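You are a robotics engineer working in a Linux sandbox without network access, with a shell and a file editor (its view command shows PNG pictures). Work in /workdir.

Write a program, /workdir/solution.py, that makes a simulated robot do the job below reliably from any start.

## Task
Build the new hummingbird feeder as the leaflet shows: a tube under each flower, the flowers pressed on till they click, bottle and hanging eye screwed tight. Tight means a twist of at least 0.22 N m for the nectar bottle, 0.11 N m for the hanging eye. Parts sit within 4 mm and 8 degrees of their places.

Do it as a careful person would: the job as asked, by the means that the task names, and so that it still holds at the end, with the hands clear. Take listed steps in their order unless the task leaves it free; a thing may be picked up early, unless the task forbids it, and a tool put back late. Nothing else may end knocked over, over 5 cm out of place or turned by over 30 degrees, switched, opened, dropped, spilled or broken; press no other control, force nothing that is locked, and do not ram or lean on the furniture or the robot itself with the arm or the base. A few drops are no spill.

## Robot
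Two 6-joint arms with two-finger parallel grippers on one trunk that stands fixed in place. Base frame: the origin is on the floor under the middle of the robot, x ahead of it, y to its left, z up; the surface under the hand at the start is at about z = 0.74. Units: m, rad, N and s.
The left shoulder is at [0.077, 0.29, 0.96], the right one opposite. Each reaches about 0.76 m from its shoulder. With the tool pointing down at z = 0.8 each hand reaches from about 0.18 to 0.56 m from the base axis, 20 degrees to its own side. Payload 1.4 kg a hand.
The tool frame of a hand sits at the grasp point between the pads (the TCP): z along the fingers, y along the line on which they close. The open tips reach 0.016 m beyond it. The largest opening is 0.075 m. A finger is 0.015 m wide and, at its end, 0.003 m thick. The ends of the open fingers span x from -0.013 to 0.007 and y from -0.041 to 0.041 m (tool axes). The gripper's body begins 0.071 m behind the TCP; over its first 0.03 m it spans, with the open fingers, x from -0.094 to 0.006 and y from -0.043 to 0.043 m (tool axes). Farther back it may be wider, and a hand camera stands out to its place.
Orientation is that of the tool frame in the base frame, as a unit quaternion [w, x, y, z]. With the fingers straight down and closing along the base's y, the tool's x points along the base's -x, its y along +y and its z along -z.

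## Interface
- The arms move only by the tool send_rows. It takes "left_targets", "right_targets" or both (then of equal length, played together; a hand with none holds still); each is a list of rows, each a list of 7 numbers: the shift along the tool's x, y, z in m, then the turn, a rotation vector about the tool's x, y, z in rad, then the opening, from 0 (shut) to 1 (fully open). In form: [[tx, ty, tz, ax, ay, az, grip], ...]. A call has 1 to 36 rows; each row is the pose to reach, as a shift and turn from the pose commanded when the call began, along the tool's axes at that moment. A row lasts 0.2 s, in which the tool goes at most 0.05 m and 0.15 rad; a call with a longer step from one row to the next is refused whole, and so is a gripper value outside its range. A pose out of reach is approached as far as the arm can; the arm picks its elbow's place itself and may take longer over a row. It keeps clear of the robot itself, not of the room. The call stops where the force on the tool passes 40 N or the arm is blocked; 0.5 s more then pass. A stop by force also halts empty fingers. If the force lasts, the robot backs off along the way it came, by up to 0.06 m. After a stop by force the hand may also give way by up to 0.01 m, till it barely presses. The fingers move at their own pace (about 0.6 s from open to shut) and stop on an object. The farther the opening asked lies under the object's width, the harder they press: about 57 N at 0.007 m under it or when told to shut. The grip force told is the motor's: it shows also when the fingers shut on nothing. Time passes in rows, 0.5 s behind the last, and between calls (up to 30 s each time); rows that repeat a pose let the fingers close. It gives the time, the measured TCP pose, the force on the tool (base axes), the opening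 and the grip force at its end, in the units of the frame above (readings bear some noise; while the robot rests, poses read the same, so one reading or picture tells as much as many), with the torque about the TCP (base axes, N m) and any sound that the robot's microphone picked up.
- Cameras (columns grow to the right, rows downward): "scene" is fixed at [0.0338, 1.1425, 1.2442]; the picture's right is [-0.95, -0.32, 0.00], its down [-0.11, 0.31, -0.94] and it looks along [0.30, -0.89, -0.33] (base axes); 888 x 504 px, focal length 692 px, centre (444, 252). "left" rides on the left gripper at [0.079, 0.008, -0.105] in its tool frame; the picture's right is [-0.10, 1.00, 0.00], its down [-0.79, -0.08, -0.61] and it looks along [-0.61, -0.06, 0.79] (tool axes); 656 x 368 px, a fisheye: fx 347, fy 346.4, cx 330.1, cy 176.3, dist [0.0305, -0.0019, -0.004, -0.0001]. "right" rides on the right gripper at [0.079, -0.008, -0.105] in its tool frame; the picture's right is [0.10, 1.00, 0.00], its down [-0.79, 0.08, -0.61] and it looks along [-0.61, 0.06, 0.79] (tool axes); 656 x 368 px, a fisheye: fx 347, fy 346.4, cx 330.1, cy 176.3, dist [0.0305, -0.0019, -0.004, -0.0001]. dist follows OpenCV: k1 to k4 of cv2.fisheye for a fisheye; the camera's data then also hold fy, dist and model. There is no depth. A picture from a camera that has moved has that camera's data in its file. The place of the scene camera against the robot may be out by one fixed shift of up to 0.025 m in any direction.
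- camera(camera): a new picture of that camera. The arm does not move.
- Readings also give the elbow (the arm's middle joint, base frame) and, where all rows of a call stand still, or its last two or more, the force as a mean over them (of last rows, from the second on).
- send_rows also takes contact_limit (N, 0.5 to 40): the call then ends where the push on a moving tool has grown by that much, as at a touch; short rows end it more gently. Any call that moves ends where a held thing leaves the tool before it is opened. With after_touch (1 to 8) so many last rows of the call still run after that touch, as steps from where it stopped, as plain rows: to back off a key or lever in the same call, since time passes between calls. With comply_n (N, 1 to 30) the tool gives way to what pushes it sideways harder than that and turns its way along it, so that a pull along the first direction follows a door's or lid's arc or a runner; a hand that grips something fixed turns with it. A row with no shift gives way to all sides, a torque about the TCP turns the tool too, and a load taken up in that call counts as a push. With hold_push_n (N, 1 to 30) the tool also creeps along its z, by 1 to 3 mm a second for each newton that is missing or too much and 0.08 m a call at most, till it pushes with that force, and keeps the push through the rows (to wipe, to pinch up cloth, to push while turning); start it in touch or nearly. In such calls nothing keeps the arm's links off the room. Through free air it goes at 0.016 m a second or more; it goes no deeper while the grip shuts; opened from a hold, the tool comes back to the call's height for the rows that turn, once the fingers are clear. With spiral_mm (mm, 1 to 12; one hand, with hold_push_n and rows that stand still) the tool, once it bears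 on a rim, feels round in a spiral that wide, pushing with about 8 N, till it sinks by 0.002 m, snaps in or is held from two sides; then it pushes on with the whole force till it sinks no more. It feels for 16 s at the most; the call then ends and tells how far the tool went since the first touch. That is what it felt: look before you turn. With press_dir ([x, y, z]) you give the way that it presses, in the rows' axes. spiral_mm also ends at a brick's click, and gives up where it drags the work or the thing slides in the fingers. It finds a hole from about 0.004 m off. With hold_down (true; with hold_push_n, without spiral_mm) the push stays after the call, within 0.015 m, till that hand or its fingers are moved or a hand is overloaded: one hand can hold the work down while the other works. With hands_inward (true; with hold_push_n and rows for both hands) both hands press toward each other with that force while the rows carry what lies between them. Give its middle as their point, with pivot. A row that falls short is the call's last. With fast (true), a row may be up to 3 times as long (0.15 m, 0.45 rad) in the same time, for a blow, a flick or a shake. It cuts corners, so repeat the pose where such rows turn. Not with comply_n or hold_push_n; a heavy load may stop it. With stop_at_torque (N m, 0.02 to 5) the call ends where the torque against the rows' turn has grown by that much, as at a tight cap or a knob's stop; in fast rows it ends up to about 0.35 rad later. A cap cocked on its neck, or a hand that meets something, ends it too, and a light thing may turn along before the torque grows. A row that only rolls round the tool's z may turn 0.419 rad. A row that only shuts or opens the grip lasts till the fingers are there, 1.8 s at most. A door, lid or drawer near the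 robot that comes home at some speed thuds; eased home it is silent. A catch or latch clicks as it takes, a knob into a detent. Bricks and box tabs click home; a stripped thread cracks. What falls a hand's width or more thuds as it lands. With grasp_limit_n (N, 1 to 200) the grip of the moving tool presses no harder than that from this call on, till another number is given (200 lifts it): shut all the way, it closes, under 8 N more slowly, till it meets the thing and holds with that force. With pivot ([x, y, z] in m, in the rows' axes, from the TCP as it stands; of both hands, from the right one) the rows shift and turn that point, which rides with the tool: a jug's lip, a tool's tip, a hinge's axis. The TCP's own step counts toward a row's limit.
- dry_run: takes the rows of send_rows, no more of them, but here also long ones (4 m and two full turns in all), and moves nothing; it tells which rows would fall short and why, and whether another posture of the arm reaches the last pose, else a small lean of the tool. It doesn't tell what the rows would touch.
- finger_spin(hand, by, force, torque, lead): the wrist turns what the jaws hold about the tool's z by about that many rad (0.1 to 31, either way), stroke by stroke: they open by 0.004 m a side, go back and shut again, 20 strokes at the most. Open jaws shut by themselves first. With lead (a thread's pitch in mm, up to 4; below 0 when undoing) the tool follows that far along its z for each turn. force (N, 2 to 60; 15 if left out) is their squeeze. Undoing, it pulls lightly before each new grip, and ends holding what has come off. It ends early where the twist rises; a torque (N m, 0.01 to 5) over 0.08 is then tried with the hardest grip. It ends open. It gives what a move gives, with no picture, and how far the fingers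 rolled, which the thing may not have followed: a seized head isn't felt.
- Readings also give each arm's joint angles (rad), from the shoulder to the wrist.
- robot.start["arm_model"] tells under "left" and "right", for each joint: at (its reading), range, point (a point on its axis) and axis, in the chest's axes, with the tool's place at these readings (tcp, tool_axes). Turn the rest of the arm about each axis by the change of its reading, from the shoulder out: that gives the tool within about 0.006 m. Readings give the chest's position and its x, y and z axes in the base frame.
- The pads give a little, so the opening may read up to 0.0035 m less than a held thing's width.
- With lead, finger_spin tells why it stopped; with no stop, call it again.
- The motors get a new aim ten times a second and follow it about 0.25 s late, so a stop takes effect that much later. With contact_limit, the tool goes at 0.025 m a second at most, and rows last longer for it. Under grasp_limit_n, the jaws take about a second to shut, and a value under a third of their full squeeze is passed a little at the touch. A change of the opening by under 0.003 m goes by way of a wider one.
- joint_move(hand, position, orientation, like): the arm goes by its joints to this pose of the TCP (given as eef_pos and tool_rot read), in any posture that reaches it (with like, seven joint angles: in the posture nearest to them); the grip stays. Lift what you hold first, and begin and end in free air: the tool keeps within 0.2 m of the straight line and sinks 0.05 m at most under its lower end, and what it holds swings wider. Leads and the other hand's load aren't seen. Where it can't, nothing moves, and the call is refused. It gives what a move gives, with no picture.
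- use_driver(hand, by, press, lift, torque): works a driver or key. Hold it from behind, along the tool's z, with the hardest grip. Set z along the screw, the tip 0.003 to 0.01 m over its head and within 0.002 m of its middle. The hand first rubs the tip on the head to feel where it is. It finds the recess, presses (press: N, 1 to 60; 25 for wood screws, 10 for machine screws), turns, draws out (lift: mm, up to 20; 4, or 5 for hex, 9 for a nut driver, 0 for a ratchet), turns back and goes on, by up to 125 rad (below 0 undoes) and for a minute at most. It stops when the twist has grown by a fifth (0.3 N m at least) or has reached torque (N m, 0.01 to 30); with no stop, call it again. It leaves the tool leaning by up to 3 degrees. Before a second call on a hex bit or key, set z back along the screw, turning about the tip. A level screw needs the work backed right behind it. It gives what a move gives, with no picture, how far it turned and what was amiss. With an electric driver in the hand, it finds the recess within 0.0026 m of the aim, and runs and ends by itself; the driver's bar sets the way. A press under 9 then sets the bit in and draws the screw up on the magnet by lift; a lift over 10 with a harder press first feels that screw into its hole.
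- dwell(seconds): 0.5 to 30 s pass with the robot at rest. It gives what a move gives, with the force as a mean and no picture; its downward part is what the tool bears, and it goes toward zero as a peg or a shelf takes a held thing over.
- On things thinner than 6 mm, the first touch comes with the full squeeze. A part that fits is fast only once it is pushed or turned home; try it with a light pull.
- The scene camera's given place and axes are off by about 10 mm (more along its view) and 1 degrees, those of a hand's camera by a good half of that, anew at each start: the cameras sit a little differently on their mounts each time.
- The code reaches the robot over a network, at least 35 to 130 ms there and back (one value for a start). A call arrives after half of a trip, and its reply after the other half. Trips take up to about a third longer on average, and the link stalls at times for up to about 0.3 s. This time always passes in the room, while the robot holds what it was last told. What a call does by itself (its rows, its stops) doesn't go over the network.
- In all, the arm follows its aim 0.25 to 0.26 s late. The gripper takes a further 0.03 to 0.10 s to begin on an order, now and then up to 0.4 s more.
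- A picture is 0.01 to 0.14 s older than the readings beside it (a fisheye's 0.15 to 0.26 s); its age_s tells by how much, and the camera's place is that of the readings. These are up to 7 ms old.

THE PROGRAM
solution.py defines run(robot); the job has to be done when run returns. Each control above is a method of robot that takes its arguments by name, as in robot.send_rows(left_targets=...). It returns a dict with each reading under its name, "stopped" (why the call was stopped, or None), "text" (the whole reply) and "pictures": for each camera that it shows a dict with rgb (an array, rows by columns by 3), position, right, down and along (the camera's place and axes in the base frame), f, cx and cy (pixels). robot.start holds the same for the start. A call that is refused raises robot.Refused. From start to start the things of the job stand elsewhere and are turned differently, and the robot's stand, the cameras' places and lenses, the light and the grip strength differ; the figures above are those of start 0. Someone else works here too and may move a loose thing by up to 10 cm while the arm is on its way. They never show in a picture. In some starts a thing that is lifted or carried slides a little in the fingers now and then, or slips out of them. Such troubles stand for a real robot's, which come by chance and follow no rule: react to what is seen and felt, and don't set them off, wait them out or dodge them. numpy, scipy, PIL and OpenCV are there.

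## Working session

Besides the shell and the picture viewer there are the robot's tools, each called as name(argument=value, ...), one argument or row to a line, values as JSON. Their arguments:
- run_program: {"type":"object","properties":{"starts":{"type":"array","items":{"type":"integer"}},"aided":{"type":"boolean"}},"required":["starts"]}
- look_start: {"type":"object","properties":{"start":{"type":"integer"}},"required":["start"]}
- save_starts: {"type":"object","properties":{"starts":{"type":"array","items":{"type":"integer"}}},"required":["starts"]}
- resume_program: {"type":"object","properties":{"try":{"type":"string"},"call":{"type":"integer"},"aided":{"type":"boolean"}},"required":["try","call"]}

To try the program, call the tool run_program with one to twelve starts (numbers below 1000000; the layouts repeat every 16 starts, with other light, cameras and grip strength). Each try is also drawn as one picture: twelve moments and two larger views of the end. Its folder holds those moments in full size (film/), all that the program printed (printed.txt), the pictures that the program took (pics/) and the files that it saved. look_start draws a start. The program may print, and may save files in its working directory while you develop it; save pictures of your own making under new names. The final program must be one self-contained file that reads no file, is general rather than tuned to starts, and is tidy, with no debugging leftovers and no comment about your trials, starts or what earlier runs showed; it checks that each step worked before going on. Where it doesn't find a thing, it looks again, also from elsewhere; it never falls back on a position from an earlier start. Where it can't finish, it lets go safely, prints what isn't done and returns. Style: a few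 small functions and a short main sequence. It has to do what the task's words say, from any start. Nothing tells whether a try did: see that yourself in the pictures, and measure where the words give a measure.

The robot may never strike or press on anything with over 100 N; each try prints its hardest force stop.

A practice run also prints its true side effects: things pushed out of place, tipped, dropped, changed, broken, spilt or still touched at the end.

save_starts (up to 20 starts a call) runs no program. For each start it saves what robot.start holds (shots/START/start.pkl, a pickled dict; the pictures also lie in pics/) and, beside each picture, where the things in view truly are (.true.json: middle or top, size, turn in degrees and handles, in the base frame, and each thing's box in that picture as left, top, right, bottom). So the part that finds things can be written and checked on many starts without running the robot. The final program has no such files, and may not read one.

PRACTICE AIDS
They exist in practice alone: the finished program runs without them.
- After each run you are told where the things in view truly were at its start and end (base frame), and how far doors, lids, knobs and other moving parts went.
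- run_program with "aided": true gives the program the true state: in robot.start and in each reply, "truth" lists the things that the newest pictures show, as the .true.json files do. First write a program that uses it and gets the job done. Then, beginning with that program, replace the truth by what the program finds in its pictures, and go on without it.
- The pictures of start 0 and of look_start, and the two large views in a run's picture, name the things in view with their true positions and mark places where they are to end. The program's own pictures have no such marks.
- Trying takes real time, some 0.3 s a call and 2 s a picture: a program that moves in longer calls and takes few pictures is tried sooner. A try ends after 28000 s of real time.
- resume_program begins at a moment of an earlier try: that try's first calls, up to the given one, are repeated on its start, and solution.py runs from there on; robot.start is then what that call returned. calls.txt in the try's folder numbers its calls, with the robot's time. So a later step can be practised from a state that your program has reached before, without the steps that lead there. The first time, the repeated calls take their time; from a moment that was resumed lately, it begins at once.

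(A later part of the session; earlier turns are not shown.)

run_program(
  starts=[18,22,27,29,20,26,19,21,25,31],
  aided=true,
)

```text
start 18: the program ran to its end; ended at 62 s after 22 calls; force stops 0; side effects: none; picture: runs/007_start18/film.png
truly, at the start (base frame, m): feeder basin middle [0.508, -0.016, 0.773], turned -87.0 degrees; feeder cover middle [0.63, 0.326, 0.751], turned 88.0 degrees; feed tube middle [0.467, 0.138, 0.756], turned 117.0 degrees; feeder perch middle [0.343, -0.26, 0.765], turned -87.0 degrees; feed tube middle [0.524, 0.14, 0.756], turned -116.0 degrees; feeder perch middle [0.345, -0.306, 0.765], turned -87.0 degrees; feed tube middle [0.368, -0.07, 0.756], turned -170.0 degrees; feeder perch middle [0.348, -0.352, 0.765], turned -87.0 degrees; feed tube middle [0.3, -0.033, 0.756], turned -166.0 degrees; feeder perch middle [0.35, -0.398, 0.765], turned -87.0 degrees; feed tube middle [0.399, 0.243, 0.756], turned -82.0 degrees; feeder perch middle [0.352, -0.444, 0.765], turned -87.0 degrees; seal ring middle [0.307, 0.136, 0.743], turned 172.0 degrees; ant moat middle [0.465, 0.413, 0.753], turned -136.0 degrees; feeder flower middle [0.283, -0.348, 0.75], turned -21.0 degrees; feeder flower middle [0.465, -0.298, 0.75], turned 52.0 degrees
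truly, at the end (base frame, m): feeder basin middle [0.508, -0.016, 0.773], turned -87.0 degrees; feeder cover middle [0.63, 0.326, 0.751], turned 88.0 degrees; feed tube middle [0.467, 0.138, 0.756], turned 117.0 degrees; feeder perch middle [0.343, -0.26, 0.765], turned -87.0 degrees; feed tube middle [0.524, 0.14, 0.756], turned -116.0 degrees; feeder perch middle [0.345, -0.306, 0.765], turned -87.0 degrees; feed tube middle [0.368, -0.07, 0.756], turned -170.0 degrees; feeder perch middle [0.348, -0.352, 0.765], turned -87.0 degrees; feed tube middle [0.3, -0.033, 0.756], turned -166.0 degrees; feeder perch middle [0.35, -0.398, 0.765], turned -87.0 degrees; feed tube middle [0.399, 0.243, 0.756], turned -82.0 degrees; feeder perch middle [0.352, -0.444, 0.765], turned -87.0 degrees; seal ring middle [0.307, 0.136, 0.743], turned 172.0 degrees; ant moat middle [0.465, 0.413, 0.753], turned -136.0 degrees; feeder flower middle [0.283, -0.348, 0.75], turned -21.0 degrees; feeder flower middle [0.465, -0.298, 0.75], turned 52.0 degrees

start 22: the program ran to its end; ended at 56 s after 22 calls; force stops 0; side effects: none; picture: runs/007_start22/film.png
truly, at the start (base frame, m): feeder basin middle [0.461, 0.042, 0.773], turned -171.0 degrees; feeder cover middle [0.71, 0.386, 0.751], turned -172.0 degrees; feed tube middle [0.413, 0.38, 0.756], turned 33.0 degrees; feeder perch middle [0.314, -0.169, 0.765], turned -93.0 degrees; feed tube middle [0.251, 0.229, 0.756], turned 74.0 degrees; feeder perch middle [0.312, -0.215, 0.765], turned -93.0 degrees; feed tube middle [0.25, 0.167, 0.756], turned -151.0 degrees; feeder perch middle [0.309, -0.261, 0.765], turned -93.0 degrees; feed tube middle [0.239, 0.291, 0.756], turned -58.0 degrees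; feeder perch middle [0.307, -0.306, 0.765], turned -93.0 degrees; feed tube middle [0.492, 0.19, 0.756], turned 46.0 degrees; feeder perch middle [0.304, -0.352, 0.765], turned -93.0 degrees; seal ring middle [0.235, 0.387, 0.743], turned -110.0 degrees; ant moat middle [0.419, 0.454, 0.753], turned -88.0 degrees; feeder flower middle [0.442, -0.168, 0.75], turned -180.0 degrees; feeder flower middle [0.257, 0.093, 0.75], turned -131.0 degrees
truly, at the end (base frame, m): feeder basin middle [0.461, 0.042, 0.773], turned -171.0 degrees; feeder cover middle [0.71, 0.386, 0.751], turned -172.0 degrees; feed tube middle [0.413, 0.38, 0.756], turned 33.0 degrees; feeder perch middle [0.314, -0.169, 0.765], turned -93.0 degrees; feed tube middle [0.251, 0.229, 0.756], turned 74.0 degrees; feeder perch middle [0.312, -0.215, 0.765], turned -93.0 degrees; feed tube middle [0.25, 0.167, 0.756], turned -151.0 degrees; feeder perch middle [0.309, -0.261, 0.765], turned -93.0 degrees; feed tube middle [0.239, 0.291, 0.756], turned -58.0 degrees; feeder perch middle [0.307, -0.306, 0.765], turned -93.0 degrees; feed tube middle [0.492, 0.19, 0.756], turned 46.0 degrees; feeder perch middle [0.304, -0.352, 0.765], turned -93.0 degrees; seal ring middle [0.235, 0.387, 0.743], turned -110.0 degrees; ant moat middle [0.419, 0.454, 0.753], turned -88.0 degrees; feeder flower middle [0.442, -0.168, 0.75], turned -180.0 degrees; feeder flower middle [0.257, 0.093, 0.75], turned -131.0 degrees

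start 27: the program ran to its end; ended at 61 s after 22 calls; force stops 0; side effects: none; picture: runs/007_start27/film.png
truly, at the start (base frame, m): feeder basin middle [0.429, -0.116, 0.773], turned -101.0 degrees; feeder cover middle [0.413, 0.125, 0.751], turned -7.0 degrees; feed tube middle [0.19, -0.079, 0.756], turned -163.0 degrees; feeder perch middle [0.297, -0.345, 0.765], turned -88.0 degrees; feed tube middle [0.224, 0.131, 0.756], turned 93.0 degrees; feeder perch middle [0.299, -0.391, 0.765], turned -88.0 degrees; feed tube middle [0.229, -0.121, 0.756], turned -174.0 degrees; feeder perch middle [0.301, -0.437, 0.765], turned -88.0 degrees; feed tube middle [0.28, -0.058, 0.746], turned -137.0 degrees; feeder perch middle [0.302, -0.483, 0.765], turned -88.0 degrees; feed tube middle [0.224, -0.293, 0.756], turned 155.0 degrees; feeder perch middle [0.304, -0.529, 0.765], turned -87.0 degrees; seal ring middle [0.37, 0.327, 0.743], turned -159.0 degrees; ant moat middle [0.566, 0.344, 0.753], turned -132.0 degrees; feeder flower middle [0.253, -0.062, 0.75], turned 164.0 degrees; feeder flower middle [0.292, -0.275, 0.75], turned 150.0 degrees
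truly, at the end (base frame, m): feeder basin middle [0.429, -0.116, 0.773], turned -101.0 degrees; feeder cover middle [0.413, 0.125, 0.751], turned -7.0 degrees; feed tube middle [0.19, -0.079, 0.756], turned -163.0 degrees; feeder perch middle [0.297, -0.345, 0.765], turned -88.0 degrees; feed tube middle [0.224, 0.131, 0.756], turned 93.0 degrees; feeder perch middle [0.299, -0.391, 0.765], turned -88.0 degrees; feed tube middle [0.229, -0.121, 0.756], turned -174.0 degrees; feeder perch middle [0.301, -0.437, 0.765], turned -88.0 degrees; feed tube middle [0.28, -0.058, 0.746], turned -137.0 degrees; feeder perch middle [0.302, -0.483, 0.765], turned -88.0 degrees; feed tube middle [0.224, -0.293, 0.756], turned 155.0 degrees; feeder perch middle [0.304, -0.529, 0.765], turned -87.0 degrees; seal ring middle [0.37, 0.327, 0.743], turned -159.0 degrees; ant moat middle [0.566, 0.344, 0.753], turned -132.0 degrees; feeder flower middle [0.253, -0.062, 0.75], turned 164.0 degrees; feeder flower middle [0.292, -0.275, 0.75], turned 150.0 degrees

start 29: the program ran to its end; ended at 59 s after 22 calls; force stops 0; side effects: none; picture: runs/007_start29/film.png
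truly, at the start (base frame, m): feeder basin middle [0.405, -0.075, 0.773], turned -89.0 degrees; feeder cover middle [0.535, 0.175, 0.751], turned -89.0 degrees; feed tube middle [0.456, 0.297, 0.756], turned -166.0 degrees; feeder perch middle [0.308, -0.278, 0.765], turned -89.0 degrees; feed tube middle [0.331, 0.339, 0.756], turned 46.0 degrees; feeder perch middle [0.309, -0.324, 0.765], turned -89.0 degrees; feed tube middle [0.563, 0.325, 0.756], turned 87.0 degrees; feeder perch middle [0.309, -0.371, 0.765], turned -90.0 degrees; feed tube middle [0.422, 0.23, 0.756], turned 54.0 degrees; feeder perch middle [0.311, -0.416, 0.765], turned -89.0 degrees; feed tube middle [0.249, 0.106, 0.756], turned -28.0 degrees; feeder perch middle [0.312, -0.462, 0.765], turned -89.0 degrees; seal ring middle [0.261, 0.375, 0.743], turned -33.0 degrees; ant moat middle [0.372, 0.399, 0.753], turned 111.0 degrees; feeder flower middle [0.246, -0.02, 0.75], turned 115.0 degrees; feeder flower middle [0.567, -0.239, 0.75], turned 96.0 degrees
truly, at the end (base frame, m): feeder basin middle [0.405, -0.075, 0.773], turned -89.0 degrees; feeder cover middle [0.535, 0.175, 0.751], turned -89.0 degrees; feed tube middle [0.456, 0.297, 0.756], turned -166.0 degrees; feeder perch middle [0.308, -0.278, 0.765], turned -89.0 degrees; feed tube middle [0.331, 0.339, 0.756], turned 46.0 degrees; feeder perch middle [0.309, -0.324, 0.765], turned -89.0 degrees; feed tube middle [0.563, 0.325, 0.756], turned 87.0 degrees; feeder perch middle [0.309, -0.371, 0.765], turned -90.0 degrees; feed tube middle [0.422, 0.23, 0.756], turned 54.0 degrees; feeder perch middle [0.311, -0.416, 0.765], turned -89.0 degrees; feed tube middle [0.249, 0.106, 0.756], turned -28.0 degrees; feeder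 perch middle [0.312, -0.462, 0.765], turned -89.0 degrees; seal ring middle [0.261, 0.375, 0.743], turned -33.0 degrees; ant moat middle [0.372, 0.399, 0.753], turned 111.0 degrees; feeder flower middle [0.246, -0.02, 0.75], turned 115.0 degrees; feeder flower middle [0.567, -0.239, 0.75], turned 96.0 degrees

start 20: the program ran to its end; ended at 59 s after 22 calls; force stops 0; side effects: none; picture: runs/007_start20/film.png
truly, at the start (base frame, m): feeder basin middle [0.493, -0.132, 0.773], turned -82.0 degrees; feeder cover middle [0.573, 0.111, 0.751], turned 106.0 degrees; feed tube middle [0.718, 0.262, 0.756], turned -76.0 degrees; feeder perch middle [0.426, -0.351, 0.765], turned -95.0 degrees; feed tube middle [0.714, 0.122, 0.756], turned 144.0 degrees; feeder perch middle [0.422, -0.396, 0.765], turned -95.0 degrees; feed tube middle [0.351, 0.166, 0.756], turned 141.0 degrees; feeder perch middle [0.418, -0.442, 0.765], turned -95.0 degrees; feed tube middle [0.653, -0.045, 0.756], turned -177.0 degrees; feeder perch middle [0.414, -0.488, 0.765], turned -95.0 degrees; feed tube middle [0.339, -0.134, 0.756], turned 2.0 degrees; feeder perch middle [0.409, -0.534, 0.765], turned -95.0 degrees; seal ring middle [0.702, 0.351, 0.743], turned -156.0 degrees; ant moat middle [0.768, 0.203, 0.753], turned -172.0 degrees; feeder flower middle [0.701, -0.281, 0.75], turned 141.0 degrees; feeder flower middle [0.755, -0.449, 0.75], turned 103.0 degrees
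truly, at the end (base frame, m): feeder basin middle [0.493, -0.132, 0.773], turned -82.0 degrees; feeder cover middle [0.573, 0.111, 0.751], turned 106.0 degrees; feed tube middle [0.718, 0.262, 0.756], turned -76.0 degrees; feeder perch middle [0.426, -0.351, 0.765], turned -95.0 degrees; feed tube middle [0.714, 0.122, 0.756], turned 144.0 degrees; feeder perch middle [0.422, -0.396, 0.765], turned -95.0 degrees; feed tube middle [0.351, 0.166, 0.756], turned 141.0 degrees; feeder perch middle [0.418, -0.442, 0.765], turned -95.0 degrees; feed tube middle [0.653, -0.045, 0.756], turned -177.0 degrees; feeder perch middle [0.414, -0.488, 0.765], turned -95.0 degrees; feed tube middle [0.339, -0.134, 0.756], turned 2.0 degrees; feeder perch middle [0.409, -0.534, 0.765], turned -95.0 degrees; seal ring middle [0.702, 0.351, 0.743], turned -156.0 degrees; ant moat middle [0.768, 0.203, 0.753], turned -172.0 degrees; feeder flower middle [0.701, -0.281, 0.75], turned 141.0 degrees; feeder flower middle [0.755, -0.449, 0.75], turned 103.0 degrees

start 26: the program ran to its end; ended at 61 s after 22 calls; force stops 0; side effects: none; picture: runs/007_start26/film.png
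truly, at the start (base frame, m): feeder basin middle [0.483, -0.15, 0.773], turned -91.0 degrees; feeder cover middle [0.595, 0.084, 0.751], turned -84.0 degrees; feed tube middle [0.435, 0.0, 0.756], turned 150.0 degrees; feeder perch middle [0.36, -0.313, 0.765], turned -87.0 degrees; feed tube middle [0.45, 0.146, 0.756], turned 67.0 degrees; feeder perch middle [0.363, -0.359, 0.765], turned -87.0 degrees; feed tube middle [0.325, -0.088, 0.756], turned 60.0 degrees; feeder perch middle [0.365, -0.405, 0.765], turned -87.0 degrees; feed tube middle [0.655, -0.123, 0.756], turned 14.0 degrees; feeder perch middle [0.367, -0.451, 0.765], turned -87.0 degrees; feed tube middle [0.638, 0.28, 0.756], turned 87.0 degrees; feeder perch middle [0.369, -0.497, 0.765], turned -87.0 degrees; seal ring middle [0.693, 0.355, 0.743], turned 40.0 degrees; ant moat middle [0.766, 0.159, 0.753], turned -43.0 degrees; feeder flower middle [0.297, -0.322, 0.75], turned -16.0 degrees; feeder flower middle [0.627, -0.209, 0.75], turned 167.0 degrees
truly, at the end (base frame, m): feeder basin middle [0.483, -0.15, 0.773], turned -91.0 degrees; feeder cover middle [0.595, 0.084, 0.751], turned -84.0 degrees; feed tube middle [0.435, 0.0, 0.756], turned 150.0 degrees; feeder perch middle [0.36, -0.313, 0.765], turned -87.0 degrees; feed tube middle [0.45, 0.146, 0.756], turned 67.0 degrees; feeder perch middle [0.363, -0.359, 0.765], turned -87.0 degrees; feed tube middle [0.325, -0.088, 0.756], turned 60.0 degrees; feeder perch middle [0.365, -0.405, 0.765], turned -87.0 degrees; feed tube middle [0.655, -0.123, 0.756], turned 14.0 degrees; feeder perch middle [0.367, -0.451, 0.765], turned -87.0 degrees; feed tube middle [0.638, 0.28, 0.756], turned 87.0 degrees; feeder perch middle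 [0.369, -0.497, 0.765], turned -87.0 degrees; seal ring middle [0.693, 0.355, 0.743], turned 40.0 degrees; ant moat middle [0.766, 0.159, 0.753], turned -43.0 degrees; feeder flower middle [0.297, -0.322, 0.75], turned -16.0 degrees; feeder flower middle [0.627, -0.209, 0.75], turned 167.0 degrees

start 19: the program ran to its end; ended at 60 s after 22 calls; force stops 0; side effects: none; picture: runs/007_start19/film.png
truly, at the start (base frame, m): feeder basin middle [0.54, 0.076, 0.773], turned -85.0 degrees; feeder cover middle [0.629, 0.302, 0.751], turned -87.0 degrees; feed tube middle [0.357, 0.236, 0.756], turned 154.0 degrees; feeder perch middle [0.425, -0.116, 0.765], turned -91.0 degrees; feed tube middle [0.386, 0.106, 0.756], turned 18.0 degrees; feeder perch middle [0.424, -0.162, 0.765], turned -91.0 degrees; feed tube middle [0.488, 0.455, 0.756], turned -90.0 degrees; feeder perch middle [0.423, -0.208, 0.765], turned -91.0 degrees; feed tube middle [0.575, 0.477, 0.756], turned -113.0 degrees; feeder perch middle [0.423, -0.254, 0.765], turned -91.0 degrees; feed tube middle [0.502, 0.255, 0.756], turned 64.0 degrees; feeder perch middle [0.422, -0.3, 0.765], turned -91.0 degrees; seal ring middle [0.351, 0.366, 0.743], turned 115.0 degrees; ant moat middle [0.525, 0.541, 0.753], turned 36.0 degrees; feeder flower middle [0.539, -0.293, 0.75], turned 62.0 degrees; feeder flower middle [0.693, 0.088, 0.75], turned 0.0 degrees
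truly, at the end (base frame, m): feeder basin middle [0.54, 0.076, 0.773], turned -85.0 degrees; feeder cover middle [0.629, 0.302, 0.751], turned -87.0 degrees; feed tube middle [0.357, 0.236, 0.756], turned 154.0 degrees; feeder perch middle [0.425, -0.116, 0.765], turned -91.0 degrees; feed tube middle [0.386, 0.106, 0.756], turned 18.0 degrees; feeder perch middle [0.424, -0.162, 0.765], turned -91.0 degrees; feed tube middle [0.488, 0.455, 0.756], turned -90.0 degrees; feeder perch middle [0.423, -0.208, 0.765], turned -91.0 degrees; feed tube middle [0.575, 0.477, 0.756], turned -113.0 degrees; feeder perch middle [0.423, -0.254, 0.765], turned -91.0 degrees; feed tube middle [0.502, 0.255, 0.756], turned 64.0 degrees; feeder perch middle [0.422, -0.3, 0.765], turned -91.0 degrees; seal ring middle [0.351, 0.366, 0.743], turned 115.0 degrees; ant moat middle [0.525, 0.541, 0.753], turned 36.0 degrees; feeder flower middle [0.539, -0.293, 0.75], turned 62.0 degrees; feeder flower middle [0.693, 0.088, 0.75], turned 0.0 degrees

start 21: the program ran to its end; ended at 61 s after 22 calls; force stops 0; side effects: none; picture: runs/007_start21/film.png
truly, at the start (base frame, m): feeder basin middle [0.39, -0.134, 0.773], turned 2.0 degrees; feeder cover middle [0.507, 0.114, 0.751], turned -106.0 degrees; feed tube middle [0.377, 0.067, 0.756], turned 147.0 degrees; feeder perch middle [0.301, -0.296, 0.765], turned -87.0 degrees; feed tube middle [0.453, 0.289, 0.756], turned 145.0 degrees; feeder perch middle [0.303, -0.342, 0.765], turned -87.0 degrees; feed tube middle [0.248, -0.075, 0.756], turned -11.0 degrees; feeder perch middle [0.306, -0.388, 0.765], turned -87.0 degrees; feed tube middle [0.369, 0.175, 0.756], turned -111.0 degrees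; feeder perch middle [0.309, -0.434, 0.765], turned -87.0 degrees; feed tube middle [0.272, 0.184, 0.756], turned 70.0 degrees; feeder perch middle [0.311, -0.48, 0.765], turned -87.0 degrees; seal ring middle [0.335, 0.35, 0.743], turned -24.0 degrees; ant moat middle [0.705, 0.155, 0.753], turned 146.0 degrees; feeder flower middle [0.381, -0.378, 0.75], turned -74.0 degrees; feeder flower middle [0.561, -0.048, 0.75], turned -130.0 degrees
truly, at the end (base frame, m): feeder basin middle [0.39, -0.134, 0.773], turned 2.0 degrees; feeder cover middle [0.507, 0.114, 0.751], turned -106.0 degrees; feed tube middle [0.377, 0.067, 0.756], turned 147.0 degrees; feeder perch middle [0.301, -0.296, 0.765], turned -87.0 degrees; feed tube middle [0.453, 0.289, 0.756], turned 145.0 degrees; feeder perch middle [0.303, -0.342, 0.765], turned -87.0 degrees; feed tube middle [0.248, -0.075, 0.756], turned -11.0 degrees; feeder perch middle [0.306, -0.388, 0.765], turned -87.0 degrees; feed tube middle [0.369, 0.175, 0.756], turned -111.0 degrees; feeder perch middle [0.309, -0.434, 0.765], turned -87.0 degrees; feed tube middle [0.272, 0.184, 0.756], turned 70.0 degrees; feeder perch middle [0.311, -0.48, 0.765], turned -87.0 degrees; seal ring middle [0.335, 0.35, 0.743], turned -24.0 degrees; ant moat middle [0.705, 0.155, 0.753], turned 146.0 degrees; feeder flower middle [0.381, -0.378, 0.75], turned -74.0 degrees; feeder flower middle [0.561, -0.048, 0.75], turned -130.0 degrees

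start 25: the program ran to its end; ended at 63 s after 22 calls; force stops 0; side effects: none; picture: runs/007_start25/film.png
truly, at the start (base frame, m): feeder basin middle [0.438, 0.027, 0.773], turned -15.0 degrees; feeder cover middle [0.597, 0.404, 0.751], turned 164.0 degrees; feed tube middle [0.469, 0.332, 0.756], turned 75.0 degrees; feeder perch middle [0.308, -0.159, 0.765], turned -103.0 degrees; feed tube middle [0.433, 0.191, 0.756], turned -54.0 degrees; feeder perch middle [0.298, -0.203, 0.765], turned -103.0 degrees; feed tube middle [0.256, 0.461, 0.756], turned -27.0 degrees; feeder perch middle [0.287, -0.248, 0.765], turned -103.0 degrees; feed tube middle [0.279, -0.019, 0.756], turned -74.0 degrees; feeder perch middle [0.276, -0.293, 0.765], turned -103.0 degrees; feed tube middle [0.256, 0.254, 0.756], turned -131.0 degrees; feeder perch middle [0.266, -0.338, 0.765], turned -103.0 degrees; seal ring middle [0.581, 0.201, 0.743], turned -173.0 degrees; ant moat middle [0.409, 0.446, 0.753], turned 100.0 degrees; feeder flower middle [0.262, -0.098, 0.75], turned 168.0 degrees; feeder flower middle [0.262, 0.026, 0.75], turned 125.0 degrees
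truly, at the end (base frame, m): feeder basin middle [0.438, 0.027, 0.773], turned -15.0 degrees; feeder cover middle [0.597, 0.404, 0.751], turned 164.0 degrees; feed tube middle [0.469, 0.332, 0.756], turned 75.0 degrees; feeder perch middle [0.308, -0.159, 0.765], turned -103.0 degrees; feed tube middle [0.433, 0.191, 0.756], turned -54.0 degrees; feeder perch middle [0.298, -0.203, 0.765], turned -103.0 degrees; feed tube middle [0.256, 0.461, 0.756], turned -27.0 degrees; feeder perch middle [0.287, -0.248, 0.765], turned -103.0 degrees; feed tube middle [0.279, -0.019, 0.756], turned -74.0 degrees; feeder perch middle [0.276, -0.293, 0.765], turned -103.0 degrees; feed tube middle [0.256, 0.254, 0.756], turned -131.0 degrees; feeder perch middle [0.266, -0.338, 0.765], turned -103.0 degrees; seal ring middle [0.581, 0.201, 0.743], turned -173.0 degrees; ant moat middle [0.409, 0.446, 0.753], turned 100.0 degrees; feeder flower middle [0.262, -0.098, 0.75], turned 168.0 degrees; feeder flower middle [0.262, 0.026, 0.75], turned 125.0 degrees

start 31: the program ran to its end; ended at 62 s after 22 calls; force stops 0; side effects: none; picture: runs/007_start31/film.png
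truly, at the start (base frame, m): feeder basin middle [0.541, -0.016, 0.773], turned -86.0 degrees; feeder cover middle [0.53, 0.259, 0.751], turned 149.0 degrees; feed tube middle [0.478, 0.419, 0.756], turned 8.0 degrees; feeder perch middle [0.354, -0.149, 0.765], turned -105.0 degrees; feed tube middle [0.303, 0.431, 0.756], turned -117.0 degrees; feeder perch middle [0.342, -0.193, 0.765], turned -105.0 degrees; feed tube middle [0.602, 0.406, 0.756], turned 133.0 degrees; feeder perch middle [0.331, -0.238, 0.765], turned -105.0 degrees; feed tube middle [0.29, -0.02, 0.756], turned 126.0 degrees; feeder perch middle [0.319, -0.282, 0.765], turned -105.0 degrees; feed tube middle [0.338, 0.105, 0.756], turned -154.0 degrees; feeder perch middle [0.307, -0.327, 0.765], turned -105.0 degrees; seal ring middle [0.585, 0.424, 0.743], turned 27.0 degrees; ant moat middle [0.669, 0.466, 0.753], turned -105.0 degrees; feeder flower middle [0.343, 0.041, 0.75], turned -32.0 degrees; feeder flower middle [0.352, -0.043, 0.75], turned 47.0 degrees
truly, at the end (base frame, m): feeder basin middle [0.541, -0.016, 0.773], turned -86.0 degrees; feeder cover middle [0.53, 0.259, 0.751], turned 149.0 degrees; feed tube middle [0.478, 0.419, 0.756], turned 8.0 degrees; feeder perch middle [0.354, -0.149, 0.765], turned -105.0 degrees; feed tube middle [0.303, 0.431, 0.756], turned -117.0 degrees; feeder perch middle [0.342, -0.193, 0.765], turned -105.0 degrees; feed tube middle [0.602, 0.406, 0.756], turned 133.0 degrees; feeder perch middle [0.331, -0.238, 0.765], turned -105.0 degrees; feed tube middle [0.29, -0.02, 0.756], turned 126.0 degrees; feeder perch middle [0.319, -0.282, 0.765], turned -105.0 degrees; feed tube middle [0.338, 0.105, 0.756], turned -154.0 degrees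; feeder perch middle [0.307, -0.327, 0.765], turned -105.0 degrees; seal ring middle [0.585, 0.424, 0.743], turned 27.0 degrees; ant moat middle [0.669, 0.466, 0.753], turned -105.0 degrees; feeder flower middle [0.343, 0.041, 0.75], turned -32.0 degrees; feeder flower middle [0.352, -0.043, 0.75], turned 47.0 degrees
```

```bash
cd /workdir; ls; wc -l src/*.py *.py; cat solution.py
```

```text
f1.pkl
finger.pkl
fit1.py
fitfinger.py
fitlib.py
k0.py
mont.py
par.pkl
pics
runs
shots
solution.py
src
start0
t1.py
t2.py
t3.py
top.log
v
   11 src/cam0.py
   43 src/kin.py
   47 src/shapes0.py
   70 src/vis.py
   21 fit1.py
   42 fitfinger.py
  102 fitlib.py
   24 k0.py
   16 mont.py
   25 solution.py
   16 t1.py
   14 t2.py
    8 t3.py
  439 total
import sys;sys.path.insert(0,'/workdir/src')
from kin import *
import pickle,time
LOG=[]
def run(robot):
    q={s:fused(robot.start,s) for s in FOOT}
    def log(s,o,c): LOG.append(dict(tag='survey',side=s,cam=c,qc=q[s].copy(),o={k:v for k,v in o.items() if k!='pictures'}))
    for s in FOOT: log(s,robot.start,robot.start['pictures'][s])
    def go(s,x,y,z,yaw,tilt):
        k=1 if s=='right' else -1
        q1=ik(s,[x,y*k,z],rz(yaw*k)@ry(-tilt)@DOWN);p0,R0=fk(s,q[s]);n=int(abs(q1-q[s]).sum()/0.13)+2;rows=[]
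        n=min(n,34)
        for i in range(n+2):
            p,R=fk(s,q[s]+(q1-q[s])*min(1,(i+1)/n));rows.append([*(R0.T@(p-p0)),*rotvec(R0.T@R),0.1])
        o=robot.send_rows(**{s+'_targets':rows});q[s]=q1
        if 'reach' in o['text'] or o['stopped']: print(o['text'])
        return o
    park=(0.27,-0.48,0.97,0.9,0)
    for s in FOOT:
        o=go(s,*park);log(s,o,robot.camera(camera=s)['pictures'][s])
    for s in FOOT:
        for v in ((0.30,-0.18,0.96,1.4,0),(0.42,-0.14,0.97,0.3,0.2),(0.36,-0.24,0.96,-1.2,0),(0.43,-0.36,0.97,0,0.2)):
            o=go(s,*v);log(s,o,robot.camera(camera=s)['pictures'][s])
        go(s,*park)
    pickle.dump(LOG,open('log.pkl','wb'))
```

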